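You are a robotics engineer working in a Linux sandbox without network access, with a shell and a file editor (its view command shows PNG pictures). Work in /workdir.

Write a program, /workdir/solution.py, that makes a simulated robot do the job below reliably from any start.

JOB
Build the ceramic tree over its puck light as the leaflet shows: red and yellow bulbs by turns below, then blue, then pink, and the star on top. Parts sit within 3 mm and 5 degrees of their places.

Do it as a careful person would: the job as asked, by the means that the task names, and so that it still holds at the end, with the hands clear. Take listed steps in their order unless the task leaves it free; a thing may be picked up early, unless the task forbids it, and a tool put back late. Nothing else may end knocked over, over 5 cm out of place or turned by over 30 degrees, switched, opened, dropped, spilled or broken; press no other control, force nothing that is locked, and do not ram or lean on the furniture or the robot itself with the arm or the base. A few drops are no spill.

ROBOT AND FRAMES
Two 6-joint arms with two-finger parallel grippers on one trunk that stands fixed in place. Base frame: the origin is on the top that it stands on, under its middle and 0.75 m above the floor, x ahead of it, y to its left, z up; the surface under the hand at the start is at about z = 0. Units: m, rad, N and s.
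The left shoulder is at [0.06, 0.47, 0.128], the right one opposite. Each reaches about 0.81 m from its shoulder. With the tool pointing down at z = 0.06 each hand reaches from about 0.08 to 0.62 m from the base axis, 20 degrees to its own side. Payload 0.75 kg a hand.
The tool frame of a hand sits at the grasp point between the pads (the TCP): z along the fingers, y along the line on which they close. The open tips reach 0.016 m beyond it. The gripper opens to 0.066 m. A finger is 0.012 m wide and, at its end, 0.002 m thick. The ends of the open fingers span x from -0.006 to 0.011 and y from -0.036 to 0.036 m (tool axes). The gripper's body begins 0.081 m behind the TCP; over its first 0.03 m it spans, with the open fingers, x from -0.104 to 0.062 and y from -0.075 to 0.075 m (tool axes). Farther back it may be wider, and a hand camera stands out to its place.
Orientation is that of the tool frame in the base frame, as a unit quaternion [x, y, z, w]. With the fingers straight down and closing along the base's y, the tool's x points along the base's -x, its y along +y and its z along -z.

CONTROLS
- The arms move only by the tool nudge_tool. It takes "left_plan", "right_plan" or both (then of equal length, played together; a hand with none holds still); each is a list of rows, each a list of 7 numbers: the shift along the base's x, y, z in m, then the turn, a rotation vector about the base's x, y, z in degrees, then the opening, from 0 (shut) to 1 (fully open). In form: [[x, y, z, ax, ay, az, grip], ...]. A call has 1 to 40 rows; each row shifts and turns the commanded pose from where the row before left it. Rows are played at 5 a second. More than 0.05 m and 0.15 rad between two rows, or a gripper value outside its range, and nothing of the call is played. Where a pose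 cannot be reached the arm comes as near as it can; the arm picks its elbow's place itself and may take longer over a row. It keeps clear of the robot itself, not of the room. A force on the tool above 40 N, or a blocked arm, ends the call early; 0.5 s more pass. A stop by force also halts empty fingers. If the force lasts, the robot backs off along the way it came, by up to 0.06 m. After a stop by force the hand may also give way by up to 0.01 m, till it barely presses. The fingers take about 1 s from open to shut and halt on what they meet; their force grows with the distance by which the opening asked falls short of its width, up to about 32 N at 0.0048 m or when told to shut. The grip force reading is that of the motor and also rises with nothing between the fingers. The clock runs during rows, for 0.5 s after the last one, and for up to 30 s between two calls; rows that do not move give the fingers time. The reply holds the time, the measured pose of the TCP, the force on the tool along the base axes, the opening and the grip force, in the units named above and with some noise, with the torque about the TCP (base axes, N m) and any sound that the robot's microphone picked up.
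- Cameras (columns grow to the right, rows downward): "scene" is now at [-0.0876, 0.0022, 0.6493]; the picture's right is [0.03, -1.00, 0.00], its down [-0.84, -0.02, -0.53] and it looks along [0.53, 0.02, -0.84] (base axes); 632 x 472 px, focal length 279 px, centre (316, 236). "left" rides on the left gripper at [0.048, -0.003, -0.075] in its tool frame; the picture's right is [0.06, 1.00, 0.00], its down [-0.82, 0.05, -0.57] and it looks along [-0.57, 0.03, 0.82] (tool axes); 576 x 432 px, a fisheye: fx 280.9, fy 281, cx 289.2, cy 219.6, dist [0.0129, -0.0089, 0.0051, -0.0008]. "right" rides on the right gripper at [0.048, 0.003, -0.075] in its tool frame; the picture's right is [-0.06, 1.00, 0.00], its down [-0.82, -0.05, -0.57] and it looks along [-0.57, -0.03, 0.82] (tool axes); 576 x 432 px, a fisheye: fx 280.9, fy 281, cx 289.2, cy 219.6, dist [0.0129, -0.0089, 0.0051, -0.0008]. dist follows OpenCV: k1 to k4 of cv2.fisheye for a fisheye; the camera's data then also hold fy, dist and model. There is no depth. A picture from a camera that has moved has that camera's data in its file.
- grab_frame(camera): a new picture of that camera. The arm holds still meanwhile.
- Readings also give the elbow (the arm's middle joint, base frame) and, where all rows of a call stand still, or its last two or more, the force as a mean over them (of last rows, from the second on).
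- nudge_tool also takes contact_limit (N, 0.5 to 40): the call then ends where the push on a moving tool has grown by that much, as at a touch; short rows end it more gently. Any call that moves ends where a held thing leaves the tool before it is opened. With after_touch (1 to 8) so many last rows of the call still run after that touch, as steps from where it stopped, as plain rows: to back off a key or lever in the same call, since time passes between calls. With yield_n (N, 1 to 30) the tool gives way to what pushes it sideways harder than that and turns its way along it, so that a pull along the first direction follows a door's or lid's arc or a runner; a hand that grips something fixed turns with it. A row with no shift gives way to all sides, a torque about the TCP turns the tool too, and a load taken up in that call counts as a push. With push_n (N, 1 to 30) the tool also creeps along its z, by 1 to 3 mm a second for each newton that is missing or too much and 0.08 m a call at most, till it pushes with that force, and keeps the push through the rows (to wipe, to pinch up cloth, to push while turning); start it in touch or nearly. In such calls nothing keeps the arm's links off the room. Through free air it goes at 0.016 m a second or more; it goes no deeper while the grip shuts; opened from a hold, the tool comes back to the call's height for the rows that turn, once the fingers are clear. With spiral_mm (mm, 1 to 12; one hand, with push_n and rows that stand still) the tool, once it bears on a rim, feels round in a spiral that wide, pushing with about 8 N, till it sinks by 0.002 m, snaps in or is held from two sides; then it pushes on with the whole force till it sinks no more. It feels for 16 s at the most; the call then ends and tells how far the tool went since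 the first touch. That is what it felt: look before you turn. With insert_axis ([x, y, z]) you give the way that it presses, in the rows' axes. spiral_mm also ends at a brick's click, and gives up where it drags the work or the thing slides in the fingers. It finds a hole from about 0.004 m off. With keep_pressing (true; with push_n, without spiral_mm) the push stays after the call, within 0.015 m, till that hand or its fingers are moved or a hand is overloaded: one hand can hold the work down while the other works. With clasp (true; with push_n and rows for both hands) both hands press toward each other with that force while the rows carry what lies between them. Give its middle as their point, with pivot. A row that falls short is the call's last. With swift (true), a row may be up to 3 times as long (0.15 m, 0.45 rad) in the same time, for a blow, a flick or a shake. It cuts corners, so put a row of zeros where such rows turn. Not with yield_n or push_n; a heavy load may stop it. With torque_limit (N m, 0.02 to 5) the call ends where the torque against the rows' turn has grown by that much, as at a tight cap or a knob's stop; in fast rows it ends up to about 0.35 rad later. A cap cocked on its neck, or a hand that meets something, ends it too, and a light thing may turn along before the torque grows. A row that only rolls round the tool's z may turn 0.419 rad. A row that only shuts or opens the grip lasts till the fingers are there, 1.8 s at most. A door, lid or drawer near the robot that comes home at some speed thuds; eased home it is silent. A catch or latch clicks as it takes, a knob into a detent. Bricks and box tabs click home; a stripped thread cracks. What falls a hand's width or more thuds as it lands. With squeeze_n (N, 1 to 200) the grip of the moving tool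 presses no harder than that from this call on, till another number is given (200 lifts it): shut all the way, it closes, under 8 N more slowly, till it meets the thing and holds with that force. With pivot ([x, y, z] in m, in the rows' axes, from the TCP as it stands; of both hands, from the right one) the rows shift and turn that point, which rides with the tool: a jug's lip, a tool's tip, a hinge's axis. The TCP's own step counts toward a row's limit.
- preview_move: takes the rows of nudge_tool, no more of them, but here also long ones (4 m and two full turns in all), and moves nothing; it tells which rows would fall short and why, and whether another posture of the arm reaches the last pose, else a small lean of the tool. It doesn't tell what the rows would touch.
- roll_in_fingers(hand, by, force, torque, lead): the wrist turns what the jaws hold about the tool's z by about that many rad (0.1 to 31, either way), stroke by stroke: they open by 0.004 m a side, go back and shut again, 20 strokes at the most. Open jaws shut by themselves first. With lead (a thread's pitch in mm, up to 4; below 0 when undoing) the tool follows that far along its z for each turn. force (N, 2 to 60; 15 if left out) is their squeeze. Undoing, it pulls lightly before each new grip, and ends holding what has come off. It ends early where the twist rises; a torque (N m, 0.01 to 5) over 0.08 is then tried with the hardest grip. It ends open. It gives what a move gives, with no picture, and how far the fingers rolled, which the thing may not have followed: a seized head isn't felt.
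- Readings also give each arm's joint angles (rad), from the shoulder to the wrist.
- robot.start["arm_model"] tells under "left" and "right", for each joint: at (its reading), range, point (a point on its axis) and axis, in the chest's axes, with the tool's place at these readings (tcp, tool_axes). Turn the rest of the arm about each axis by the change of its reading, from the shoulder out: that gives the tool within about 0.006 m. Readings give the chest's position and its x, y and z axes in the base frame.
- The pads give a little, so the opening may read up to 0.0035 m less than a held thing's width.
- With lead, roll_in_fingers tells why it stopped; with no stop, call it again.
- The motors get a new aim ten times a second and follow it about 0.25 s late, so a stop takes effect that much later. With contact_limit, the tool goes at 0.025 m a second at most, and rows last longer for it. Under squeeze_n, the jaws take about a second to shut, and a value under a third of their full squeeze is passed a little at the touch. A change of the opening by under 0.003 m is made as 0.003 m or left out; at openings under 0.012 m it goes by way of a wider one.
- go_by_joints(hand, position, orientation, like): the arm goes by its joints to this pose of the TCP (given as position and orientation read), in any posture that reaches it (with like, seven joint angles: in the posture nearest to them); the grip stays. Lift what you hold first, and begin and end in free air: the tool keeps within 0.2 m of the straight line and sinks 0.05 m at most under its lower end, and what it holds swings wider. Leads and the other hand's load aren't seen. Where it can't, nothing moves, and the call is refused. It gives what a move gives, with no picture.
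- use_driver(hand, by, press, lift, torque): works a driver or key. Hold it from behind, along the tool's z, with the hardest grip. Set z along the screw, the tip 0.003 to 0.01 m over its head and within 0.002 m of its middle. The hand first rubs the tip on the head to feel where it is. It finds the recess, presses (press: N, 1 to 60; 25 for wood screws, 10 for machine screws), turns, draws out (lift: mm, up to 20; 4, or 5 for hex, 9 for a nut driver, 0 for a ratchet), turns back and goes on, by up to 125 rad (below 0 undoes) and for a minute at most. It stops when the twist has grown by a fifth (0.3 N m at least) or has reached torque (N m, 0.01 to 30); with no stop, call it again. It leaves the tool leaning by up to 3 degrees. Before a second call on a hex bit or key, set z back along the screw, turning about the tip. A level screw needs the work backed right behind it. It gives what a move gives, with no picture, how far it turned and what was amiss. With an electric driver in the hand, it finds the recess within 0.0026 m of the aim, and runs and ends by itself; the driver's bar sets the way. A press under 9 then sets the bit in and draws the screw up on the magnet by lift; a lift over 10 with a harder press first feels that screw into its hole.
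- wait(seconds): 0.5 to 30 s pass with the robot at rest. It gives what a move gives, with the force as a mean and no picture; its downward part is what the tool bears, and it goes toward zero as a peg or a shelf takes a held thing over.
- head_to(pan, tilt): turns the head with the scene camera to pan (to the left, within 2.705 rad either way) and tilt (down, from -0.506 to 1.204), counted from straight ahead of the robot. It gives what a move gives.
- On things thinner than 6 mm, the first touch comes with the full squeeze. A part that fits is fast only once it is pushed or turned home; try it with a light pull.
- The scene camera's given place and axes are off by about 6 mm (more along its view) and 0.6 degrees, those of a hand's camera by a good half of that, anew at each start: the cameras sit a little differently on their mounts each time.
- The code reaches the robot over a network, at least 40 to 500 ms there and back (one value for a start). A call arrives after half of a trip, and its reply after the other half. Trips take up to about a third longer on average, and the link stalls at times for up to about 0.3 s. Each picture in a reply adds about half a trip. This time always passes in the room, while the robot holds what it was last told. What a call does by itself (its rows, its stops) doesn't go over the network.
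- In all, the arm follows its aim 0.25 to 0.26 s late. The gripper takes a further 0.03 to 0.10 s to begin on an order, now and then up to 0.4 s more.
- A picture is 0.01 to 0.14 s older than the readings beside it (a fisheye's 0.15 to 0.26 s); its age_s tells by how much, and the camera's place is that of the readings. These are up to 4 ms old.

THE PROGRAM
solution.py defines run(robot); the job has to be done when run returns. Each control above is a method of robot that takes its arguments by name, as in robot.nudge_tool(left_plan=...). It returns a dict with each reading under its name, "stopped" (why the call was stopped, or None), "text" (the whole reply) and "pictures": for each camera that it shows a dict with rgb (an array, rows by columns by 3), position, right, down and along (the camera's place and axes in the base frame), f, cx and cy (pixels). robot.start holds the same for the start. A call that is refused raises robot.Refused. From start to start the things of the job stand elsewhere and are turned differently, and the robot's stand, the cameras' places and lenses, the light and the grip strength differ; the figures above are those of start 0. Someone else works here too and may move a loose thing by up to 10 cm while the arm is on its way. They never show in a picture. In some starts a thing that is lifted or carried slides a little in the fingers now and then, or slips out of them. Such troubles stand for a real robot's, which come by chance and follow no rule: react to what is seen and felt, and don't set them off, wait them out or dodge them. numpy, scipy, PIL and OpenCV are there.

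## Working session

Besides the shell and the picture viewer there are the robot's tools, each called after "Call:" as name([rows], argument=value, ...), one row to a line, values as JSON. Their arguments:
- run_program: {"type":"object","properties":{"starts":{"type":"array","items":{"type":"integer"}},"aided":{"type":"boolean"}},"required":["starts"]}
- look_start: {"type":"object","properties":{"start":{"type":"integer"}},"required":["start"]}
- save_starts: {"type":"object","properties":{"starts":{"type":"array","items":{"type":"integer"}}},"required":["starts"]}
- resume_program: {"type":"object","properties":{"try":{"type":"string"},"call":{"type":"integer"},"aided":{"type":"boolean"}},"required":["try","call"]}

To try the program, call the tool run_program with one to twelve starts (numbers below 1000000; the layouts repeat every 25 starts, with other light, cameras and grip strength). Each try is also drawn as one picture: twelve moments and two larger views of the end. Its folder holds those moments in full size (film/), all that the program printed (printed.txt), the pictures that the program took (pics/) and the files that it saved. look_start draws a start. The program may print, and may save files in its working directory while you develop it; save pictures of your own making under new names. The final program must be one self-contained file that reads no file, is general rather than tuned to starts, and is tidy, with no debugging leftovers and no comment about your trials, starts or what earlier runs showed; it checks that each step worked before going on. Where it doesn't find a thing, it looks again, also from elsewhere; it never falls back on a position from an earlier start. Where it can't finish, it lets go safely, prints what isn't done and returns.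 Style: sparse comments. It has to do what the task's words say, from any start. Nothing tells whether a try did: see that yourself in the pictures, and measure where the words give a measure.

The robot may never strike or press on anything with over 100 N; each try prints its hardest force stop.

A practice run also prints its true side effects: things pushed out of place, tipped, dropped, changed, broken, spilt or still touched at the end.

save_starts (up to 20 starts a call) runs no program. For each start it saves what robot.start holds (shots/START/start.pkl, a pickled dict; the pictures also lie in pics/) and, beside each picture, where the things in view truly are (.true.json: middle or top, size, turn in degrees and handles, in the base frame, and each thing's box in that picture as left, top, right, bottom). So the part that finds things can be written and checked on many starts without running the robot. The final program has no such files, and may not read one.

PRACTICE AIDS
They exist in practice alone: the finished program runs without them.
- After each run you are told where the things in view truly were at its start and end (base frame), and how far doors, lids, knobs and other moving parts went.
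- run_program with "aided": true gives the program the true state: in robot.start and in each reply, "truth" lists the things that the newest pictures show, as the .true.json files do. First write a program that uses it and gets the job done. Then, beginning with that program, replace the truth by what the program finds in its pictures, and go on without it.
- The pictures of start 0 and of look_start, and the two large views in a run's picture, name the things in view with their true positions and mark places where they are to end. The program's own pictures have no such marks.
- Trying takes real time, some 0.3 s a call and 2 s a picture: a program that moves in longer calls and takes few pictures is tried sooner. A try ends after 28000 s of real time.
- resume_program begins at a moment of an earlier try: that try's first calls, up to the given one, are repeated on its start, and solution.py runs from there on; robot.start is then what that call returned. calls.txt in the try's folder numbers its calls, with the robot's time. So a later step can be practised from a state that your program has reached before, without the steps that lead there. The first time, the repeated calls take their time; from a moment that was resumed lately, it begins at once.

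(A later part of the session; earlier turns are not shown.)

```bash
cd /workdir && cat src/d_holes.py src/d_parts.py
```

```text
# ---------------------------------------------------------------- holes

def ring_samples(image, radius, n=12):
    pad = int(radius) + 1
    padded, (h, w) = np.pad(image, pad, mode='edge'), image.shape
    steps = np.round(circle(radius, 0, n)[:, :2]).astype(int) + pad
    return np.stack([padded[i:i + h, j:j + w] for i, j in steps])


def peaks(score, least, size):
    found = np.argwhere((score == ndimage.maximum_filter(score, size)) & (score > least))
    return found[np.argsort(-score[tuple(found.T)])]


def find_holes(view, plane, half, white=True):
    """Pixels of the peg holes in a plane: those of white sockets, or those of the rack."""
    if white:
        bright = view.colours.min(2)
        dark = np.where(sum(view.masks.values()), np.float32(255), bright)
    else:
        bright, dark = view.colours[..., 0], view.colours.max(2)
    flat, seen, X = view.flatten(np.dstack([dark, bright]), plane, half, MM)
    flat = cv2.GaussianBlur(flat, (0, 0), 0.8)
    rim = ring_samples(flat[..., 1] * seen, 5.6).min(0)
    found = []
    for i, j in peaks((rim - 1.3 * flat[..., 0]) * (rim > 120), 12, 9)[:20]:
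        T = shifted(plane, plane[:3, :3] @ X[i, j])
        for _ in range(3):
            patch, _, Y = view.flatten(dark, T, 5 * MM, 0.25 * MM)
            r = norm(Y)
            low, high = patch[r < 2 * MM].min(), np.median(patch[r > 4.5 * MM])
            weight = np.clip((0.62 * high + 0.38 * low - patch) / (0.35 * max(high - low, 1)), 0, 1) * (r < 4.3 * MM)
            if weight.sum() < 20:
                break
            T = shifted(T, plane[:3, :3] @ np.average(Y, (0, 1), weight[..., None] + 0 * Y))
        else:
            uv = view.project(T[:3, 3])
            if all(norm(uv - other) > 3 for other in found):
                found.append(uv)
    return np.array(found).reshape(-1, 2)


def on_plane(view, uv, plane):
    """Where pixels lie in the xy plane of a frame, in that frame."""
    eye, d = apply(inv(plane), view.eye), view.rays(uv) @ plane[:3, :3]
    return eye + d * eye[2] / np.maximum(-d[..., 2:], 1e-3)


def match_holes(view, holes, guess, reach, turn, tolerance, white=True):
    """Finds a pattern of holes near a guessed pose: its pose, which holes are seen, and their pixels."""
    plane = guess @ frame(holes[0, 2] * UP)
    uv = find_holes(view, plane, norm(holes[:, :2]).max() + reach + 0.012, white)
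    if not len(uv):
        return guess, np.zeros(0, int), uv
    eye, flat = apply(inv(plane), view.eye), np.array([1, 1j, 0])
    seen, model = on_plane(view, uv, plane) @ flat, holes @ flat
    scale = eye[2] / (eye[2] - holes[:, 2] + holes[0, 2])
    level = model[holes[:, 2] == holes[0, 2]]
    a, b, m, n = np.meshgrid(seen, seen, level, level)
    alike = (np.abs(np.abs(b - a) - np.abs(n - m)) < tolerance) & (a != b) & (m != n)
    a, b, m, n = a[alike], b[alike], m[alike], n[alike]
    angle = np.r_[0, np.angle((b - a) / (n - m))]
    shift = np.r_[0, (a + b) / 2 - np.exp(1j * angle[1:]) * (m + n) / 2]
    near = (np.abs(angle) <= turn) & (np.abs(shift) < reach)
    angle, shift = angle[near], shift[near]
    expected = eye @ flat + (shift[:, None] + np.exp(1j * angle)[:, None] * model - eye @ flat) * scale
    distance = np.abs(expected[..., None] - seen) / tolerance
    score = np.where(distance.min(2) < 1, 1 - 0.4 * distance.min(2), 0).sum(1) - 0.5 * np.abs(shift) / reach
    k = score.argmax()
    which = np.flatnonzero(distance[k].min(1) < 1)
    return guess @ upright([shift[k].real, shift[k].imag, 0], angle[k]), which, uv[distance[k].argmin(1)[which]]


# ---------------------------------------------------------------- outlines

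def lathe(profile, n=24):
    """Points on a solid of revolution, from (radius, height) pairs in mm."""
    return np.vstack([circle(r * MM, z * MM, n) for r, z in profile])


def silhouette(view, T, parts, spacing=2.0):
    """Points of a solid's outline, in its own frame, and their normals in the picture. Each part is convex."""
    pixels = [view.project(apply(T, part)).astype(np.float32) for part in parts]
    hulls = [cv2.convexHull(uv, returnPoints=False).ravel() for uv in pixels]
    points, normals = [], []
    for k, (part, uv, hull) in enumerate(zip(parts, pixels, hulls)):
        loop = np.r_[hull, hull[0]]
        length = np.r_[0, np.cumsum(norm(np.diff(uv[loop], axis=0)))]
        t = np.linspace(0, length[-1], int(np.clip(length[-1] / spacing, 12, 90)), endpoint=False)
        X = np.stack([np.interp(t, length, part[loop, i]) for i in range(3)], 1)
        at = view.project(apply(T, X))
        along = unit(np.roll(at, -1, 0) - np.roll(at, 1, 0))
        free = np.ones(len(X), bool)
        for j in range(len(parts)):
            if j != k:
                free &= np.array([cv2.pointPolygonTest(pixels[j][hulls[j]], p, True) < -1.5 for p in at.tolist()])
        points.append(X[free])
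        normals.append(np.c_[along[free, 1], -along[free, 0]])
    return np.vstack(points), np.vstack(normals)


def fit_solid(view, image, parts, start, freedom, reaches, least):
    """Fits a solid's outline to edges that rise outward. Rows of freedom are its likely shifts and turns.

    Returns the pose and the share of the outline that was found.
    """
    x, T, share = np.zeros(len(freedom)), start, 0.0
    for reach in reaches:
        points, normals = silhouette(view, T, parts)
        seen = view.inside(view.project(apply(T, points)))
        if seen.mean() < 0.5:
            return T, 0.0
        points, normals = points[seen], normals[seen]

        def outline(y):
            return view.project(apply(nudged(start, y[:-1] @ freedom), points)) + y[-1] * normals, normals

        y, _, share = fit_outline(image, outline, np.r_[x, 0], np.r_[np.ones(len(x)), 0.3], [reach], least,
                                  np.zeros(len(x) + 1))
        x, T = y[:-1], nudged(start, y[:-1] @ freedom)
    return T, share


def fit_points(view, X, uv, T, freedom):
    """The pose near T that puts points of a thing on their pixels, and the worst miss."""
    def miss(x):
        return (view.project(apply(nudged(T, x @ freedom), X)) - uv).ravel() / 0.4

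    x = np.zeros(len(freedom))
    for _ in range(4):
        r = miss(x)
        J = derivative(miss, x, r)
        x = x - np.linalg.solve(J.T @ J + np.eye(len(x)), J.T @ r + x)
    return nudged(T, x @ freedom), 0.4 * np.abs(miss(x)).max()


def stencil(view, T, parts, shape, corner=(0, 0)):
    canvas = np.zeros(shape, np.uint8)
    for part in parts:
        hull = cv2.convexHull(np.round((view.project(apply(T, part)) - corner) * 8).astype(np.int32))
        cv2.fillConvexPoly(canvas, hull, 1, shift=3)
    return canvas


def match_solid(view, mask, parts, T, reach, across=UP):
    """Shifts a solid across an axis, by up to reach, until it best covers a patch of the mask. Gives score and pose."""
    X = apply(T, np.vstack(parts))
    centre, uv = X.mean(0), view.project(X)
    if not view.inside(view.project(centre)):
        return 0.0, T
    corner = np.floor(uv.min(0)) - 5
    size = (np.ceil(uv.max(0)) + 6 - corner).astype(int)
    inside = stencil(view, T, parts, size[::-1], corner)
    band = cv2.dilate(inside, np.ones((7, 7))) - cv2.dilate(inside, np.ones((3, 3)))
    kernel = (inside / inside.sum() - 0.8 * band / band.sum()).astype(np.float32)
    pixels = int(reach * view.focal[0] / norm(centre - view.eye)) + 1
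    window = cv2.warpAffine(mask.astype(np.float32), np.c_[np.eye(2), pixels - corner], tuple((size + 2 * pixels).tolist()))
    _, score, _, at = cv2.minMaxLoc(cv2.matchTemplate(window, kernel, cv2.TM_CCORR))
    ray = view.rays(view.project(centre) + at - pixels)
    return score, shifted(T, view.eye + ray * ((centre - view.eye) @ across) / (ray @ across) - centre)


def freedoms(shifts, turns=(0, 0, 0), R=np.eye(3), lever=np.zeros(3)):
    """Likely shifts (mm) along and turns (degrees) about the columns of R; lever leads from the pivot to the origin."""
    rows = np.r_[np.array(shifts) * MM, np.array(turns) * DEG][:, None] * np.kron(np.eye(2), R.T)
    rows[:, :3] += np.cross(rows[:, 3:], lever)
    return rows[norm(rows) > 0]


# ---------------------------------------------------------------- the parts

STAR_CORNERS = np.array([[0, -np.sin(k * np.pi / 5), np.cos(k * np.pi / 5)] for k in range(10)]) * np.tile([20.2, 8.5], 5)[:, None] * MM
STAR_CENTRE = 0.034 * UP


def star_parts():
    kites = [np.vstack([STAR_CORNERS[[k - 1, k, k + 1]], 0 * UP]) + STAR_CENTRE for k in range(0, 10, 2)]
    return [np.vstack([kite + [0.0036, 0, 0], kite - [0.0036, 0, 0]]) for kite in kites] + [lathe([(5.2, 10), (5.2, 26)], 12)]


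PEG = 0.010
PEG_PART = lathe([(2.2, 0), (2.2, 10)], 12)
RACK_TOP = 0.0175
RACK_HALF = np.array([0.059, 0.103])
RACK_HOLES = np.array([[0.042 * i, 0.042 * j, RACK_TOP] for i in range(-1, 2) for j in range(-2, 3)])
COLLAR = [lathe([(28, 35.3), (28, 49), (24.6, 52)], 48)]
COLLAR_TOP = np.array([[0, 0, 0.052]])
BASE_SEAT = 0.035
SOCKET_TOP = 0.0022
PAD = np.array([0.002, 0, 0.0105])
SPIN = 12 * DEG
PLAY = 0.016


def block(T, radius, top, half=(0, 0)):
    """An obstacle: a rounded box that stands on the table."""
    return [T[0, 3], T[1, 3], yaw_of(T), *half, radius, top]


class Thing:
    """Something whose pose is first only rough, and later measured or estimated as a Body.

    Its frame has z along its axis and the origin at its lower end. It is on the table, in a hand or in the tree.
    """
    symmetry, spins, sag, lying, socket, leans = 1.5 * SPIN, np.arange(20) * 1.5 * SPIN, 0.0, False, None, (0,)
    pitches = {0: 0, 10: 0.4, 20: 1.0, -15: 1.4, 28: 2.0, 35: 3.0, -28: 3.0, 45: 5.0}

    def __init__(self, name, holes=None):
        self.name, self.holes = name, holes
        self.put(None)

    @property
    def T(self):
        return self.rough if self.body is None else self.body.T

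    @property
    def place(self):
        return self.T[:3, 3]

    def put(self, T, sure=False, where='table'):
        self.rough, self.body, self.sure, self.where = T, None, sure, where

    def blocks(self):
        slack = 0 if self.sure else 0.012
        return [block(self.T, r * MM + slack, self.place[2] + z * MM) for r, z in self.steps]

    @property
    def points(self):
        return lathe([(self.steps[0][0], 0)] + self.steps, 16)

    @property
    def hulls(self):
        return [Thing.points.fget(self)]

    @property
    def middle(self):
        return apply(self.T, self.steps[-1][1] * MM / 2 * UP)

    def span(self, grasp):
        return self.width

    def grasp(self, spin, pitch, edge=0.0):
        """The tool's pose in the thing's frame; edge moves the hold toward the camera's side of the pads."""
        T = tool_pose((0, 0, 0), spin, pitch * DEG)
        return shifted(T, self.grip_height * UP - T[:3, :3] @ (PAD + [edge, 0, 0]))

    def grasps(self):
        """Cost and the tool's poses, for each pitch of the hand."""
        return [(cost, [self.grasp(spin, pitch) for spin in self.spins]) for pitch, cost in self.pitches.items()]


class Base(Thing):
    steps = [(66, 15), (62, 24), (55, 31), (48, 36), (28, 52)]


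class Puck(Thing):
    steps = [(18.3, 30), (12, 35)]
    lens = [lathe([(12.05, 29.7), (10.3, 33)], 36)]
    width, grip_height, squeeze, entry, sag = 0.0366, 0.026, 15, 0.017, 0.007


class Rack(Thing):
    steps = [(59, 17.5)]

    def blocks(self):
        return [block(self.T, 0.001 if self.sure else 0.012, RACK_TOP, RACK_HALF)]

    def covers(self, p, margin=0.0):
        return (np.abs(apply(inv(self.T), p)[:2]) < RACK_HALF + margin).all()


class Tier(Thing):
    squeeze, entry, search, spins = 28, 0.017, 0.05, np.arange(30) * SPIN

    def __init__(self, name, colours, ring, hole_height, foot, top, shoulder, neck, height):
        self.sockets = circle(ring * MM, hole_height * MM, len(colours))
        super().__init__(name, self.sockets)
        self.colours, self.symmetry = colours, 2 * np.pi / len(colours)
        self.radius, self.shoulder, self.width = foot * MM, shoulder * MM, 2 * neck * MM
        self.grip_height, self.sag = self.shoulder + 0.010, 0.42 * self.radius
        self.steps = [(foot + (top - foot) * k / 8, shoulder * (k + 1) / 9) for k in range(9)] + [(neck, height)]

    def seat(self, k):
        """The pose of a bulb or the star in the socket k."""
        return self.T @ frame(self.holes[k] + (SOCKET_TOP - PEG) * UP)

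    def blocks(self):
        if not self.sure:
            return super().blocks() + [block(self.T, norm(self.sockets[0, :2]) + 0.02, self.place[2] + 0.016)]
        return super().blocks() + [block(frame(p), 0.0095, p[2] + SOCKET_TOP) for p in apply(self.T, self.sockets)]

    @property
    def hulls(self):
        return [lathe([(self.radius / MM, 0), self.steps[-2]], 16), lathe([(self.width / 2 / MM, 0), self.steps[-1]], 12)]

    @property
    def points(self):
        return np.vstack([lathe([(self.radius / MM, 0)], 24)] + [p * [1, 1, 0] + circle(0.0095, 0, 6) for p in self.sockets])


class Ornament(Thing):
    """A bulb or the star. It stands on its peg, or lies with its x axis down."""
    squeeze, entry, leans = 10, PEG, (0, 4, -4, 8, -8)

    @property
    def lying(self):
        return self.T[2, 2] < 0.5

    @property
    def middle(self):
        return apply(self.T, self.centre * UP)

    def span(self, grasp):
        return self.size[np.abs(grasp[:3, 1]).argmax()]

    def laid(self, place, yaw):
        """Its pose on its side, with its middle over a place and its tip toward yaw."""
        R = rot([0, 0, yaw]) @ rot([0, np.pi / 2, 0])
        return frame(place + self.width / 2 * UP - self.centre * R[:, 2], R)

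    def side_grasp(self, yaw, pitch, height):
        """A grasp of it as it lies, raised until the fingertips just clear what it lies on."""
        T = tool_pose((0, 0, 0), yaw * DEG, pitch * DEG)
        T = shifted(T, -T[:3, :3] @ PAD)
        T = shifted(T, max(0.001 - self.width / 2 - apply(T, FINGER)[:, 2].min(), 0) * UP)
        return shifted(frame(R=rot([0, -np.pi / 2, 0])) @ T, height * UP)

    def grasps(self):
        if not self.lying:
            return super().grasps()
        return [(cost, [self.side_grasp(180, pitch, self.waist)]) for pitch, cost in {48: 0, 42: 0.7, 53: 1.0, 36: 2.0}.items()]

    def flat_grasps(self):
        """Grasps for carrying it on its side: across it, from end to end, or askew, so that the fingers turn it."""
        ways = [(0, 0, self.waist), (180, 0, self.waist), (90, 4, self.size[2] / 2), (270, 4, self.size[2] / 2)]
        ways += [(yaw + skew, abs(skew) / 8, self.waist) for yaw in (0, 180) for skew in (-30, -15, 15, 30)]
        return sorted([(abs(pitch) / 20 + cost, [self.side_grasp(yaw, pitch, height)])
                       for yaw, cost, height in ways for pitch in (0, 20, -20, 35, -35)], key=lambda t: t[0])

    def blocks(self):
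        if not self.sure:
            return [block(self.T, self.size[1] / 2 + 0.012, self.size[2] + 0.01)]
        if not self.lying:
            return self.standing_blocks()
        along = upright(apply(self.T, self.size[2] / 2 * UP), np.arctan2(self.T[1, 2], self.T[0, 2]))
        return [block(along, self.size[1] / 2, self.place[2] + 0.0062, ((self.size[2] - self.size[1]) / 2, 0))]


class Bulb(Ornament):
    steps = [(2.2, 10), (6.1, 12), (6.1, 24)]
    parts = hulls = [lathe([(4.8, 10), (6.1, 11.3), (6.1, 24), (4.7, 29), (2.8, 33), (0.9, 36.5)]), PEG_PART]
    size, width, least_quality = (0.0122, 0.0122, 0.0365), 0.0122, 0.55
    centre, grip_height, waist = 0.021, 0.020, 0.020

    def __init__(self, colour):
        super().__init__(colour + ' bulb')
        self.colour = colour

    def grasps(self):
        """Besides the usual ones, grasps with the corners of the fingertips, for a bulb close to the robot."""
        spare = [(cost, [self.grasp(spin, pitch, edge * MM) for spin in np.arange(45) * 8 * DEG])
                 for cost, pitch, edge in ((5, -20, 3), (6, -32, 3), (8, -32, 7)) if not self.lying]
        return super().grasps() + spare

    def standing_blocks(self):
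        return [block(self.T, 0.0062, self.place[2] + 0.029), block(self.T, 0.004, self.place[2] + 0.037)]


class Star(Ornament):
    colour, symmetry, spins = 'yellow', np.pi, (np.pi / 2, -np.pi / 2)
    parts = hulls = star_parts() + [PEG_PART]
    size, width, least_quality = (0.0073, 0.0382, 0.054), 0.0073, 0.42
    centre, grip_height, waist = 0.031, 0.037, 0.040

    @property
    def points(self):
        return np.vstack(self.parts[:5] + [PEG_PART[::3]])

    def standing_blocks(self):
        return [block(self.T, 0.005, self.place[2] + 0.054, (0, 0.016))]
```

```bash
cd /workdir && cat src/e_scene.py src/f_room.py
```

```text
# ---------------------------------------------------------------- colours and the overview

# For each colour: its direction in chroma, and channel weights that make it stand out from all else.
HUES = {'red': (-8 * DEG, [1.0, -1.3, -0.3]), 'pink': (39 * DEG, [1.0, -2.3, 1.0]),
        'blue': (115 * DEG, [-0.6, -0.6, 1.0]), 'yellow': (-83 * DEG, [0.5, 0.5, -1.6])}


def classes(view):
    colours = cv2.GaussianBlur(view.colours, (0, 0), 0.6)
    a, b = chroma(colours)
    light = colours.max(2)
    return {'green': (a < -0.3) & (b < 0.45) & (light > 25),
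            'white': (np.hypot(a + 0.12, b - 0.22) < 0.14) & (light > 115),
            'wood': (np.abs(a) < 0.05) & (np.abs(b + 0.02) < 0.13) & (light > 90),
            'rack': (a > 0.035) & (a < 0.2) & (np.abs(b + 0.08) < 0.14) & (light > 90),
            'brown': (a > -0.02) & (a < 0.6) & (np.abs(b) < 0.4) & (colours[..., 1] < 140),
            'dark': light < 110, 'bright': colours.min(2) > 150}


def colour_masks(colours):
    a, b = chroma(cv2.GaussianBlur(colours, (0, 0), 0.6))
    hue, strength, light = np.arctan2(b, a), np.hypot(a, b), colours.max(2)
    limits = {'red': (0.55, 85), 'pink': (0.4, 85), 'blue': (0.58, 70), 'yellow': (0.45, 85)}
    return {colour: (np.abs(wrap(hue - HUES[colour][0])) < 23 * DEG) & (strength > least) & (light > darkest)
            for colour, (least, darkest) in limits.items()}


def blobs(mask, least):
    """The pixels of each patch in a mask."""
    labels, _ = ndimage.label(mask, np.ones((3, 3)))
    patches = [np.argwhere(labels[box] == k + 1)[:, ::-1] + [box[1].start, box[0].start]
               for k, box in enumerate(ndimage.find_objects(labels))]
    return [patch for patch in patches if len(patch) >= least]


def search(view, maps, probes, yaws=(0.0,), avoid=(), near=None, step=0.008):
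    """The pose on the table at which probes (points, class, weight) score best, and that score."""
    def scores(places, yaw):
        total = np.zeros(len(places))
        for points, name, weight in probes:
            uv = np.round(view.project(places[:, None] + points @ rot([0, 0, yaw]).T)).astype(int)
            at = np.clip(uv, 0, np.array(maps[name].shape[::-1]) - 1)
            total += weight * (maps[name][at[..., 1], at[..., 0]] & view.inside(uv)).mean(1)
        return total

    def best(places, yaws):
        table = np.array([scores(places, yaw) for yaw in yaws])
        weights = np.clip(table - table.max() + 0.02, 0, None)
        k = np.unravel_index(table.argmax(), table.shape)
        weights *= norm(places - places[k[1]]) < step
        return np.average(places, 0, weights.sum(0)), yaws[k[0]], table.max()

    if near is None:
        places = np.mgrid[-0.1:0.58:step, -0.58:0.55:step, 0:1].reshape(3, -1).T
    else:
        places = near + np.mgrid[-15:16, -15:16, 0:1].reshape(3, -1).T * step
    for centre, radius in avoid:
        places = places[norm((places - centre)[:, :2]) > radius]
    place, yaw, _ = best(places, yaws)
    fine = place + np.mgrid[-8:9, -8:9, 0:1].reshape(3, -1).T * step / 6
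    place, yaw, score = best(fine, yaw + np.arange(-9, 10, 1.5) * DEG if len(yaws) > 1 else yaws)
    return upright(place, yaw), score


def rectangle(half, z):
    t = np.linspace(-1, 1, 9)
    x, y = np.r_[t, t, 0 * t + 1, 0 * t - 1], np.r_[0 * t + 1, 0 * t - 1, t, t]
    return np.c_[x * half[0], y * half[1], 0 * x + z]


def spot_tier(view, maps, tier, avoid):
    r = tier.radius / MM
    inside = lathe([(r - 7, 5), (r - 12, 8), (0.5 * r, 30)], 12)
    outside = lathe([(r + 11, 3)], 16)
    T, score = search(view, maps, [(inside, 'green', 1), (outside, 'green', -1), (outside, 'wood', 0.2)], avoid=avoid)
    return T if score > 0.72 else None


def spot_base(view, maps):
    T, score = search(view, maps, [(lathe([(48, 30), (60, 12)], 12), 'white', 1), (lathe([(24, 51)], 12), 'brown', 1),
                                   (lathe([(80, 5)], 12), 'white', -1)])
    return T if score > 0.9 else None


def spot_puck(view, maps):
    T, score = search(view, maps, [(lathe([(3, 33), (7, 33)], 5), 'bright', 1), (lathe([(16, 29)], 12), 'dark', 1),
                                   (lathe([(40, 0)], 8), 'dark', -0.5), (lathe([(17, 32)], 8), 'green', -1)], step=0.005)
    return T if score > 1.35 else None


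def spot_rack(view, maps):
    half = RACK_HALF
    probes = [(rectangle(half + margin * MM, RACK_TOP), 'rack', weight)
              for margin, weight in ((-38, 0.4), (-14, 0.6), (-4, 0.6), (5, -0.4), (15, -0.4))]
    T, score = search(view, maps, probes, np.arange(-90, 90, 15) * DEG, step=0.018)
    return T if score > 0.6 else None


def spot_bulbs(view, maps, hidden):
    """Colour and rough place of every bulb-coloured patch on the table."""
    found = []
    for colour in HUES:
        for patch in blobs(view.masks[colour] & ~hidden, 3):
            place = view.on_level(patch.mean(0), 0.022)
            area = len(patch) * (norm(place - view.eye) / view.focal[0]) ** 2
            uv = np.round(view.project(place + lathe([(28, -22), (40, -22)], 8))).astype(int)
            if not (view.inside(uv).all() and -0.12 < place[0] < 0.6 and abs(place[1]) < 0.6 and 45e-6 < area < 1500e-6):
                continue
            if (maps['wood'] | maps['rack'])[uv[:, 1], uv[:, 0]].mean() > 0.3:
                found.append((colour, place))
    return found


# ---------------------------------------------------------------- close measurements

def hue_edges(view, colour):
    return -view.colours @ np.float32(HUES[colour][1])


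def measure_collar(view, T):
    a, b = chroma(cv2.GaussianBlur(view.colours, (0, 0), 1.0))
    ring = cv2.morphologyEx(((a > 0.1) & (view.colours[..., 1] < 150)).astype(np.uint8), cv2.MORPH_OPEN, np.ones((3, 3)))
    T, score = search(view, {'brown': ring, 'white': classes(view)['white']},
                      [(lathe([(24, 51), (26, 49)], 18), 'brown', 1), (lathe([(40, 35), (50, 30)], 18), 'white', 0.6)],
                      near=T[:3, 3], step=0.003)
    T, share = fit_solid(view, view.colours[..., 1:].sum(2), COLLAR, T, freedoms((4, 4, 0)), (7, 4, 3), 20)
    return T if score > 0.8 and share > 0.55 else None


def measure_rack(views, T):
    """The pose near T at which the most holes of the rack are seen, empty or with something in them."""
    T = max((match_holes(view, RACK_HOLES, T, 0.035, 15 * DEG, 0.006, False) for view in views), key=lambda m: len(m[1]))[0]
    marks = [view.on_level(find_holes(view, T @ frame(RACK_TOP * UP), 0.15, False), RACK_TOP) for view in views]
    marks += [view.on_level(patch.mean(0), 0.03) for view in views for mask in view.masks.values() for patch in blobs(mask, 25)]
    marks = np.vstack(marks)[:, :2]

    def agreement(pose):
        misses = norm(apply(pose, RACK_HOLES)[:, None, :2] - marks).min(1, initial=1.0)
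        return np.clip(2 - misses / 0.005, 0, 1).sum()

    return max((T @ frame(hole * [1, 1, 0]) for hole in RACK_HOLES), key=agreement)


def measure_turn(view, tier, bulbs):
    """How far a tier has turned on its seat, by its empty sockets or else by its bulbs."""
    plane, ring = tier.T @ frame(tier.sockets[0, 2] * UP), norm(tier.sockets[0, :2])

    def turns(marks):
        return [wrap(np.arctan2(p[1], p[0]), tier.symmetry) for p in marks if abs(norm(p[:2]) - ring) < 0.0025]

    found = turns(on_plane(view, find_holes(view, plane, ring + 0.012), plane))
    if not found:
        fits = [match_solid(view, view.masks[bulb.colour], bulb.parts, bulb.T, 0.014) for bulb in bulbs]
        found = turns(apply(inv(plane), T[:3, 3]) for score, T in fits if score > 0.6) + [0.0]
    return np.median(found)


def measure_puck(view, T, reach, freedom, across=UP):
    maps = classes(view)
    score, T = match_solid(view, maps['bright'], Puck.lens, T, reach, across)
    rim = view.project(apply(T, lathe([(15.5, 29.7)], 12)))
    if score < 0.6 or sample(maps['dark'].astype(np.float32), rim).mean() < 0.5:
        return None
    T, share = fit_solid(view, -view.colours[..., 1], Puck.lens, T, freedom, (4, 3), 20)
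    return T if share > 0.6 else None


def measure_coloured(view, thing, T, reach, freedom, across=UP):
    """Fits a bulb or the star near a pose. Gives the quality of the fit, from 0 to 1, and the pose."""
    mask = view.masks[thing.colour]
    score, T = match_solid(view, mask, thing.parts, T, reach, across)
    if score < 0.35:
        return 0.0, T
    T, share = fit_solid(view, hue_edges(view, thing.colour), thing.parts, T, freedom, (4, 3, 2), 12)
    return (match_solid(view, mask, thing.parts, T, 0.0)[0] + share) / 2, T


def creases(view, T):
    """Points on the star's corners that face the camera, and their normals in the picture."""
    facing = unit(STAR_CORNERS) @ unit(apply(inv(T), view.eye) - STAR_CENTRE) > 0.6
    points = (STAR_CORNERS[facing, None] + STAR_CENTRE + np.linspace(-2.5, 2.5, 10)[:, None] * [MM, 0, 0]).reshape(-1, 3)
    along = unit(view.project(apply(T, points + [MM, 0, 0])) - view.project(apply(T, points)))
    return points, along[:, ::-1] * [1, -1]


def measure_shaded(view, thing, T):
    """Fits a bulb or the star between the fingers, where it is dark: by a change of colour with a plain ground beyond it."""
    light = np.log(view.colours + 40)
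    image = 120 * (light - 0.6 * light.mean(2, keepdims=True))
    points, normals = silhouette(view, T, thing.parts)
    outer = np.ones(len(points))
    if isinstance(thing, Star):
        inner = creases(view, T)
        points, normals, outer = np.vstack([points, inner[0]]), np.vstack([normals, inner[1]]), np.r_[outer, 0 * inner[0][:, 0]]
    freedom = freedoms((1, 0, 1), (0, 1, 0), view.tool[:3, :3], T[:3, 3] - apply(view.tool, PAD))
    lever, best = points @ T[:3, :3].T, np.zeros(3)
    for steps in (np.mgrid[-7:7.1:0.5, -8.4:8.5:0.7, -12:12.1:1.5], np.mgrid[-1:1.1:0.2, -2:2.1:0.4, -3.5:3.6:0.5]):
        trials = best + steps.reshape(3, -1).T
        motion = trials @ freedom
        uv = view.project(T[:3, 3] + lever + motion[:, None, :3] + np.cross(motion[:, None, 3:], lever))
        a, b, c, d = (cv2.remap(image, (uv + k * normals).astype(np.float32), None, cv2.INTER_LINEAR) for k in (-1.1, 1.1, 2.3, 4.3))
        score = (np.minimum(norm(a - b), 30) - 0.5 * outer * np.minimum(norm(c - d), 30)).sum(1)
        belief = score / 20 - 3 * np.log(1 + norm(trials / [1.2, 1.2, 1.5]) ** 2)
        best = np.average(trials, 0, np.exp(belief - belief.max()) * (norm((trials - trials[belief.argmax()]) / [1, 2, 4]) < 1))
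    return nudged(T, best @ freedom)


def measure_loose(view, thing, pixel, rack):
    """The pose of a bulb or the star near a pixel: upright or on its side, on the table or on the rack. Or None."""
    trials = []
    for floor, foot in ((0.0, 0.0), (RACK_TOP, RACK_TOP - PEG)):
        if floor and not rack.covers(view.on_level(pixel, 0.025), 0.01):
            continue
        place = view.on_level(pixel, floor + thing.width / 2) - thing.width / 2 * UP
        poses = [thing.laid(place, yaw) for yaw in np.arange(30) * SPIN]
        if isinstance(thing, Bulb):
            poses.append(frame(view.on_level(pixel, foot + thing.centre) - thing.centre * UP))
        for T in poses:
            score, T = match_solid(view, view.masks[thing.colour], thing.parts, T, 0.012)
            if rack.covers(apply(T, thing.centre * UP)) == bool(floor):
                trials.append((score, T))
    best = 0.6, None
    for lying in (False, True):
        score, T = max((t for t in trials if (t[1][2, 2] < 0.5) == lying), key=lambda t: t[0], default=(0, None))
        if score > 0.45:
            fit = measure_coloured(view, thing, T, 0.0, freedoms((4, 4, 0), (0, 0, 15 * lying)))
            best = max(best, fit, key=lambda t: t[0])
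    return best[1]


def measure_star(view, star, seats):
    """The pose of the star, upright at one of the seats, or None."""
    mask = view.masks[star.colour]
    seats = [p for p in seats if sample(mask.astype(np.float32), view.project(p + lathe([(2, 28), (2, 36)], 3))).max() > 0.5]
    trials = [match_solid(view, mask, star.parts, upright(p, yaw), 0.003) for p in seats for yaw in np.arange(12) * 15 * DEG]
    score, T = max(trials, key=lambda t: t[0], default=(0, None))
    if score < 0.55:
        return None
    quality, T = measure_coloured(view, star, T, 0.0, freedoms((2, 2, 0), (0, 0, 10)))
    return T if quality > 0.6 else None


# ---------------------------------------------------------------- clearance

def box_points(x, y, z, step=0.011):
    axes = [np.linspace(a, b, int(np.ceil((b - a) * MM / step)) + 1) * MM for a, b in (x, y, z)]
    X = np.stack(np.meshgrid(*axes, indexing='ij'), -1)
    shell = np.ones(X.shape[:3], bool)
    shell[1:-1, 1:-1, :-1] = False
    return X[shell]


HAND = np.vstack([box_points((-24, 24), (-75, 75), (-100, -75), 0.013), box_points((40, 62), (-10, 10), (-92, -70)),
                  box_points((-104, -60), (-25, 25), (-130, -90), 0.014)])
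FINGER_SECTIONS = np.array([[16, -2, 8.5, 2.5], [-16, -13, 16, 17], [-45, -25, 25, 21], [-52, -27, 27, 42], [-75, -24, 24, 42]])
FINGER = np.array([[x, y, z] for z in (16, 12, 7, 1, -6, -16, -26, -36, -45, -52, -63)
                   for low, high, thick in [[np.interp(-z, -FINGER_SECTIONS[:, 0], FINGER_SECTIONS[:, k]) for k in (1, 2, 3)]]
                   for x in np.linspace(low, high, int((high - low) // 10) + 2)
                   for y in np.linspace(0, thick, int(thick // 11) + 2)]) * MM


def finger_points(opening):
    finger = FINGER + [0, opening / 2, 0]
    return [finger, finger * [1, -1, 1]]


def hand_points(opening):
    return np.vstack([HAND] + finger_points(opening))


class Room:
    """Tells how far points are from the table, the things on it and the cards at its back."""
    SIDE_WALL = -0.6
    CARD_SLOPE = 3.0
    ROBOT = [block(np.eye(4), 0.052, 0.02), block(np.eye(4), 0.034, 0.06), block(frame([-0.015, 0, 0]), 0.032, 0.7)] + [
        block(frame([x, y, 0]), r, top) for y in (-0.47, 0.47)
        for x, r, top in ((0.06, 0.1, 0.015), (0.06, 0.09, 0.06), (0.06, 0.055, 0.17), (-0.07, 0.07, 0.07))]

    def __init__(self, cards, blocks):
        self.cards, self.blocks = cards, np.array(self.ROBOT + blocks)

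    def clearance(self, X, lift=1.0, radius=0.0):
        """The least distance; height above a thing counts lift times."""
        low, high = X.min(0), X.max(0)
        B = self.blocks
        size = B[:, 3:6].sum(1)[:, None] + 0.06
        B = B[((B[:, :2] > low[:2] - size) & (B[:, :2] < high[:2] + size)).all(1) & (B[:, 6] > low[2] - 0.08 / lift)]
        least = min(low[2] * lift, low[1] - self.SIDE_WALL,
                    0.95 * (np.interp(X[:, 1], *self.cards) + X[:, 2] / self.CARD_SLOPE - X[:, 0]).min())
        X = X[X[:, 2] < B[:, 6].max(initial=0) + 0.08 / lift]
        if len(B) and len(X):
            dx, dy, c, s = X[:, :1] - B[:, 0], X[:, 1:2] - B[:, 1], np.cos(B[:, 2]), np.sin(B[:, 2])
            aside = np.hypot(np.maximum(np.abs(c * dx + s * dy) - B[:, 3], 0), np.maximum(np.abs(c * dy - s * dx) - B[:, 4], 0))
            aside, above = aside - B[:, 5], (X[:, 2:] - B[:, 6]) * lift
            least = min(least, np.where((aside > 0) & (above > 0), np.hypot(aside, above), np.maximum(aside, above)).min())
        return least - radius

    def arm_clearance(self, arm, q, points, lift=1.0):
        """For the hand with its load, given as points in the tool frame, and for the wrist and forearm."""
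        T, _, joints = arm.chain.solve(q + arm.offsets)
        limb = np.vstack([np.linspace(apply(T, -0.125 * UP), joints[4], 4), np.linspace(joints[4], joints[2], 8)[1:-2]])
        return min(self.clearance(apply(T, points), lift), self.clearance(limb, radius=0.042))


def spot_cards(view, maps):
    """How far ahead the cards at the back begin, for each y."""
    flat, _, X = view.flatten(maps['white'].astype(np.uint8), frame([0.6, 0, 0]), 0.7, 0.005)
    flat = cv2.morphologyEx(flat, cv2.MORPH_OPEN, np.ones((2, 21), np.uint8)) * (X[..., 0] > -0.14)
    edge = np.where(flat.any(0), X[flat.argmax(0), 0, 0] + 0.6, 0.7)
    edge[np.abs(X[0, :, 1]) > 0.55] = 0.7
    return X[0, :, 1], np.minimum(ndimage.minimum_filter1d(edge, 11), 0.62)
```

```bash
cd /workdir && cat src/g_bench.py
```

```text
# ---------------------------------------------------------------- looking and moving

FREE = [0.05, 0.05, 0.05, 0.1, 0.1, 0.3]
STANDING = [0.05, 0.05, 0.0003, 0.002, 0.002, 0.3]
FIXED = [0.05, 0.05, 0.001, 0.002, 0.002, 0.3]


class Bench:
    """What is known of the things on the table, and safe motion among them."""

    def __init__(self, robot):
        self.robot, self.calibration = robot, Calibration()
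        self.left, self.right = (Arm(robot, side, self.calibration) for side in ('left', 'right'))
        self.base, self.puck, self.star = Base('base', COLLAR_TOP), Puck('puck light'), Star('star')
        self.rack = Rack('rack', RACK_HOLES)
        self.tiers = [Tier('large tier', ['red', 'yellow'] * 3, 79.6, 13.2, 74, 35, 56.5, 21.3, 75),
                      Tier('medium tier', ['blue'] * 5, 56.7, 13.3, 50, 27, 50, 15.4, 67),
                      Tier('small tier', ['pink'] * 3, 36.8, 11.7, 31, 13, 50, 9.4, 68)]
        self.tiers[2].holes = np.vstack([self.tiers[2].holes, 0.0655 * UP])
        self.parts = [self.base, self.rack, self.puck] + self.tiers
        self.bulbs, self.landmarks = [], []
        self.cards = np.array([0.0]), np.array([0.62])

    @property
    def things(self):
        return [thing for thing in self.parts + [self.star] + self.bulbs if thing.T is not None and thing.where != 'hand']

    def room(self, without=None):
        return Room(self.cards, [b for thing in self.things if thing is not without for b in thing.blocks()])

    def other(self, arm):
        return self.left if arm is self.right else self.right

    def arms_for(self, p):
        return sorted((self.left, self.right), key=lambda arm: norm(p - arm.chain.shoulder) + 0.05 * (arm is self.left))

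    def loose(self, colour):
        return [bulb for bulb in self.bulbs if bulb.colour == colour and bulb.where == 'table']

    def fitted(self, tier):
        return [thing for thing in self.things if thing.where == 'tree' and thing.socket and thing.socket[0] is tier]

    # ---- motion

    def lifted(self, arm, T, z, outward=0.0):
        """T raised to a height and shifted outward, but drawn toward the shoulder as far as reach requires."""
        for back in np.arange(0, 0.21, 0.03) - outward:
            pose = shifted(T, max(z - T[2, 3], 0) * UP - back * heading(arm.azimuth(T[:3, 3])))
            if arm.joints_for(pose) is not None:
                return pose
        return T

    def routes(self, arm, goal):
        start = arm.T
        yield [goal]
        top = max(start[2, 3], goal[2, 3])
        azimuth = (arm.azimuth(start[:3, 3]) + arm.azimuth(goal[:3, 3])) / 2
        for leave, arrive in ((0, 0), (0.05, 0), (0, 0.05)):
            for z in top + np.array([0, 0.03, 0.06, 0.1, 0.15, 0.2, 0.26]):
                up, over = self.lifted(arm, start, z, leave), self.lifted(arm, goal, z, arrive)
                yield [up, over, goal]
                home = tool_pose((arm.chain.shoulder + 0.3 * heading(azimuth)) * [1, 1, 0] + z * UP, azimuth, 15 * DEG)
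                yield [up, home, over, goal]

    def travel(self, arm, goal, opening=None):
        """Goes to a pose by the first route that keeps clear of everything."""
        if norm(goal[:3, 3] - self.parking(arm)[:3, 3]) > 0.01:
            self.park(self.other(arm))
        room, best = self.room(), (-0.012, None)
        points = np.vstack([hand_points(max(arm.opening, opening or 0)), arm.load])
        for route in self.routes(arm, goal):
            route = [T for T, after in zip(route, route[1:]) if min(norm(difference(T, U)) for U in (after, arm.T)) > 0.005] + [goal]
            try:
                path = [arm.q] + arm.path(route, 0.015)
            except Trouble:
                continue
            gaps = np.array([room.arm_clearance(arm, q, points) for q in path])
            gone = np.r_[0, np.cumsum(norm(np.diff([arm.chain.pose(q)[:3, 3] for q in path], axis=0)))]
            need = np.minimum(0.025, np.minimum(gaps[0] - 0.003 + 0.25 * gone, gaps[-1] - 0.003 + 0.25 * (gone[-1] - gone)))
            if (gaps - need).min() > best[0] and arm.allows(path[1:]):
                best = (gaps - need).min(), route
            if best[0] >= 0:
                break
        if best[1] is None:
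            raise OutOfReach('the %s arm has no clear way' % arm.side)
        arm.move(*best[1], opening=opening)

    def rate(self, arm, T, points, room, rise=0.0, wanted=0.012, least=0.0005, lift=3.0):
        """The cost of working at a pose: small where it is roomy and well in reach, infinite where it cannot be done."""
        gap = room.clearance(apply(T, points), lift)
        low = arm.joints_for(T) if gap > least else None
        high = arm.joints_for(shifted(T, rise * UP)) if rise and low is not None else low
        if high is None or np.abs(high - low).max() > 0.9 or room.arm_clearance(arm, low, points, lift) <= least:
            return np.inf
        if any(norm(difference(T, bad) * [3, 3, 1, 1, 1, 1]) < 0.15 for bad in arm.refused):
            return np.inf
        return 8 * max(1 - gap / wanted, 0) ** 3 + 2 * max(1 - gap / wanted, 0) ** 2 + 0.1 * abs(low[5]) + 2 * max(0.8 - high[2], 0) + max(0.7 - low[4], 0)

    def view_pose(self, arm, point, distance, turn=0.0, pitch=0.0):
        """A pose from which the hand's camera sees a point well, about so turned from the arm's own direction."""
        room, points, azimuth = self.room(), hand_points(FULL_OPENING), arm.azimuth(point)
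        options = sorted((abs(a - turn) + 2 * abs(b - pitch) + 1500 * farther, a, b, farther) for farther in (0, 0.04, 0.08)
                         for a in range(turn - 120, turn + 121, 20) for b in range(-20, 41, 10))
        for _, a, b, farther in options:
            T = tool_pose(point, azimuth + a * DEG, b * DEG)
            T = shifted(T, -T[:3, :3] @ [0.012, 0, distance + farther])
            if self.rate(arm, T, points, room, least=0.03, lift=1) < np.inf and arm.reaches(T):
                return T
        raise OutOfReach('the %s arm cannot look there' % arm.side)

    def look_at(self, arm, point, distance, turn=0, pitch=0):
        self.travel(arm, self.view_pose(arm, point, distance, turn, pitch), FULL_OPENING)
        return arm.look()

    def parking(self, arm):
        return tool_pose(arm.chain.shoulder * [1, 0.96, 0] + [0.28, 0, 0.3], 0.0)

    def park(self, arm):
        if norm(arm.place - self.parking(arm)[:3, 3]) > 0.04:
            self.travel(arm, self.parking(arm))

    # ---- close looks

    def hidden(self, view, things, margin):
        """Where these things or the fingers are in a picture."""
        shape = view.rgb.shape[:2]
        canvas = np.zeros(shape, np.uint8)
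        for thing in things:
            if (thing.middle - view.eye) @ view.T[:3, 2] > 0.05:
                canvas |= stencil(view, thing.T, thing.hulls, shape)
        if view.dist is not None:
            canvas |= stencil(view, view.tool, finger_points(view.width), shape)
        return cv2.dilate(canvas, np.ones((2 * margin + 1,) * 2)).astype(bool)

    def note_holes(self, view, thing, reach=0.012, least=2):
        """Refines the calibration and the pose of a thing by its holes. Tells whether they were seen."""
        tier = thing is not self.rack
        turn = 15 * DEG if thing.sure or not tier else thing.symmetry / 2
        T, which, uv = match_holes(view, thing.holes, thing.T, reach, turn, 0.004 if thing.sure else 0.006, tier)
        if len(which) < least:
            return False
        every, known = np.arange(len(which)), thing.body
        for sigma in [None] if known else [FIXED] if not tier else [FREE] if T[2, 3] > 0.01 else [STANDING, FREE]:
            thing.body = known or Body(self.calibration, T, sigma)
            for keep in [every] + [np.delete(every, k) for k in every if len(which) > 3]:
                if self.calibration.add(view.arm, view, [(thing.body, thing.holes[which[keep]])], uv[keep]):
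                    thing.sure = True
                    view.refresh()
                    return True
        thing.body = known
        return False

    def note_turn(self, view, tier):
        """Follows a tier that has turned on its seat."""
        turn = measure_turn(view, tier, [thing for thing in self.fitted(tier) if thing is not self.star])
        if abs(turn) * norm(tier.sockets[0, :2]) > 0.002:
            self.turn(tier, turn)

    def turn(self, tier, angle):
        tier.put(tier.T @ upright((0, 0, 0), angle), True, 'tree')
        for thing in self.fitted(tier):
            thing.put(tier.seat(thing.socket[1]), True, 'tree')

    def note_base(self, view):
        T = measure_collar(view, self.base.T)
        if T is None:
            return False
        self.base.body = self.base.body or Body(self.calibration, T, STANDING)
        self.base.sure = True
        return self.calibration.add(view.arm, view, [(self.base.body, COLLAR_TOP)], view.project(apply(T, COLLAR_TOP)))

    def note_star(self, view):
        """Looks for the star in the rack and, once it has been missed there, lying about."""
        star = self.star
        T = measure_star(view, star, apply(self.rack.T, RACK_HOLES) - PEG * UP)
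        if T is None and star.T is not None:
            hidden = self.hidden(view, [thing for thing in self.things if thing.where == 'tree'], 3)
            patch = max(blobs(view.masks[star.colour] & ~hidden, 150), key=len, default=None)
            T = None if patch is None else measure_loose(view, star, patch.mean(0), self.rack)
        if T is not None:
            star.put(T, True)
            self.bulbs = [bulb for bulb in self.bulbs
                          if bulb.sure or bulb.colour != star.colour or norm((bulb.place - star.middle)[:2]) > 0.028]

    def note_bulbs(self, view, leave=None):
        """Brings the list of loose bulbs up to date with what a hand's camera sees from above."""
        hidden = self.hidden(view, [thing for thing in self.things if thing is not self.rack and
                                    (thing.where == 'tree' or thing is leave or not isinstance(thing, Bulb))], 3)

        def plain(p, radius):
            uv = view.project(p + lathe([(radius, 0), (radius / 2, 0)], 10))
            near = norm(p - view.eye) < 0.25 and view.steepness(p) > 0.8
            return near and view.inside(uv, 6).all() and not sample(hidden, uv).any()

        for colour in HUES:
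            listed, seen = [bulb for bulb in self.loose(colour) if bulb is not leave], []
            for patch in blobs(view.masks[colour] & ~hidden, 25):
                pixel = patch.mean(0)
                place = view.on_level(pixel, 0.018)
                bulb = min(listed, key=lambda b: norm(view.project(b.middle) - pixel), default=None)
                miss = np.inf if bulb is None else norm(view.on_level(pixel, bulb.middle[2]) - bulb.middle)
                if miss > (0.012 if bulb and bulb.sure else 0.035) or bulb in seen:
                    bulb = Bulb(colour)
                seen.append(bulb)
                if bulb.sure and miss < 0.004 or not plain(place, 13) or place[0] > np.interp(place[1], *self.cards):
                    continue
                T = measure_loose(view, bulb, pixel, self.rack)
                if T is not None:
                    bulb.put(T, True)
                    if bulb not in self.bulbs:
                        self.bulbs.append(bulb)
            for bulb in listed:
                if bulb not in seen and plain(bulb.middle, 10 if bulb.sure else 25):
                    self.bulbs.remove(bulb)

    def sight(self, view, thing):
        """Measures a thing anew. Tells whether it was seen about where it is thought to be."""
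        if thing.holes is not None:
            if thing.sure and (self.note_base(view) if thing is self.base else self.note_holes(view, thing)):
                return True
            thing.put(thing.T, False, thing.where)
            return self.note_base(view) if thing is self.base else self.note_holes(view, thing, thing.search, 3)
        if thing is self.puck:
            T = measure_puck(view, thing.T, 0.035, freedoms((4, 4, 0)))
            thing.put(thing.T if T is None else T, T is not None)
            return thing.sure
        if thing.sure:
            freedom = freedoms((3, 3, 0), (0, 0, 10 if thing is self.star or thing.lying else 0))
            quality, T = measure_coloured(view, thing, thing.T, 0.006, freedom, view.T[:3, 2])
            if quality > thing.least_quality and view.steepness(thing.middle) > 0.6:
                quality, T = measure_coloured(view, thing, thing.T, 0.006, freedom)
                thing.put(T)
            thing.sure = quality > thing.least_quality
        if not thing.sure:
            (self.note_star if thing is self.star else self.note_bulbs)(view)
        return thing.sure

    def inspect(self, thing):
        """Looks at a thing from above, and from other sides if need be. Tells whether it is there."""
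        distance = 0.085 + 0.5 * getattr(thing, 'radius', 0)
        for arm in self.arms_for(thing.middle):
            for turn, pitch in ((0, 0), (70, 0), (-70, 10)):
                try:
                    view = self.look_at(arm, thing.middle, distance, turn, pitch)
                except Trouble:
                    break
                if self.sight(view, thing):
                    return True
                if thing not in self.things:
                    return False
            else:
                break
        return False

    # ---- wide looks

    def scene(self):
        """A picture from the head, its place corrected by the things that the hands have measured."""
        view = View(self.robot.grab_frame(camera='scene')['pictures']['scene'])
        errors = [thing.place - spotted for thing, spotted in self.landmarks if thing.sure and norm(thing.place - spotted) < 0.025]
        if errors:
            view.T = shifted(view.T, np.mean(errors, 0) * [1, 1, 0])
        return view

    def watch(self, view):
        """Notices if someone has moved a part, by bare table where it should be."""
        loose = [thing for thing in self.parts if thing.where == 'table' and thing is not self.rack]
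        for picture in (view, self.scene()) if loose else ():
            wood = classes(picture)['wood'].astype(np.float32)
            for thing in loose:
                uv = picture.project(apply(thing.T, lathe([(thing.steps[0][0] - 13, 9)], 16)))
                if (sample(wood, uv) * picture.inside(uv)).mean() > 0.3:
                    thing.put(None)
                    raise Trouble('the %s has been moved' % thing.name)

    def wide_views(self):
        """Pictures from the head, then from the hands all over the table."""
        self.park(self.left)
        self.park(self.right)
        yield self.scene()
        for arm, x, y in ((self.right, 0.38, -0.18), (self.right, 0.18, -0.18), (self.right, 0.24, -0.4), (self.right, 0.42, -0.4),
                          (self.right, 0.02, -0.22), (self.left, 0.38, 0.08), (self.left, 0.18, 0.1), (self.left, 0.35, 0.33),
                          (self.left, 0.05, 0.22)):
            try:
                yield self.look_at(arm, np.array([x, y, 0]), 0.19)
            except Trouble:
                continue

    def spot(self, view):
        """Notes the rough places of all things whose places are not known."""
        maps = classes(view)
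        built = [thing for thing in self.things if thing.where == 'tree']
        maps['green'] &= ~self.hidden(view, built + [tier for tier in self.tiers if tier.sure], 5)
        for thing, finder in ((self.base, spot_base), (self.rack, spot_rack), (self.puck, spot_puck)):
            if thing.T is None:
                thing.put(finder(view, maps))
        for tier in self.tiers:
            if tier.T is None:
                taken = [(other.place, other.radius + 0.03) for other in self.tiers if other.T is not None]
                tier.put(spot_tier(view, maps, tier, taken))
        if view.dist is not None and self.rack.sure:
            self.note_bulbs(view)
        known = list(self.bulbs)
        for colour, place in spot_bulbs(view, maps, self.hidden(view, built + [self.star] * self.star.sure, 4)):
            near = [bulb for bulb in known if bulb.colour == colour and norm((bulb.middle - place)[:2]) < 0.03]
            if near:
                known.remove(min(near, key=lambda bulb: norm(bulb.middle - place)))
            elif colour == self.star.colour and self.star.T is None and sum(b.sure and b.colour == colour for b in self.bulbs) > 2:
                self.star.put(frame(place * [1, 1, 0]))
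            elif self.room().clearance(place[None] + 0.08 * UP) > 0:
                self.bulbs.append(Bulb(colour))
                self.bulbs[-1].put(frame(place * [1, 1, 0]))

    def find(self, thing):
        """Makes sure of the pose of a part or the star, searching for it if it is not where it was."""
        if thing.T is not None and self.inspect(thing):
            return
        thing.put(None)
        for view in self.wide_views():
            self.spot(view)
            if thing.T is not None and self.inspect(thing):
                return
            thing.put(None)
        raise GiveUp('the %s was not found' % thing.name)

    def inspect_bulbs(self):
        while True:
            bulb = min((bulb for bulb in self.bulbs if not bulb.sure), key=lambda b: norm(b.place - self.right.place), default=None)
            if bulb is None:
                return
            if not self.inspect(bulb) and bulb in self.bulbs:
                self.bulbs.remove(bulb)

    def find_bulbs(self, colour, count):
        """Makes sure of the poses of so many loose bulbs of a colour."""
        views = self.wide_views()
        self.inspect_bulbs()
        while len(self.loose(colour)) < count:
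            view = next(views, None)
            if view is None:
                return
            self.spot(view)
            self.inspect_bulbs()
```

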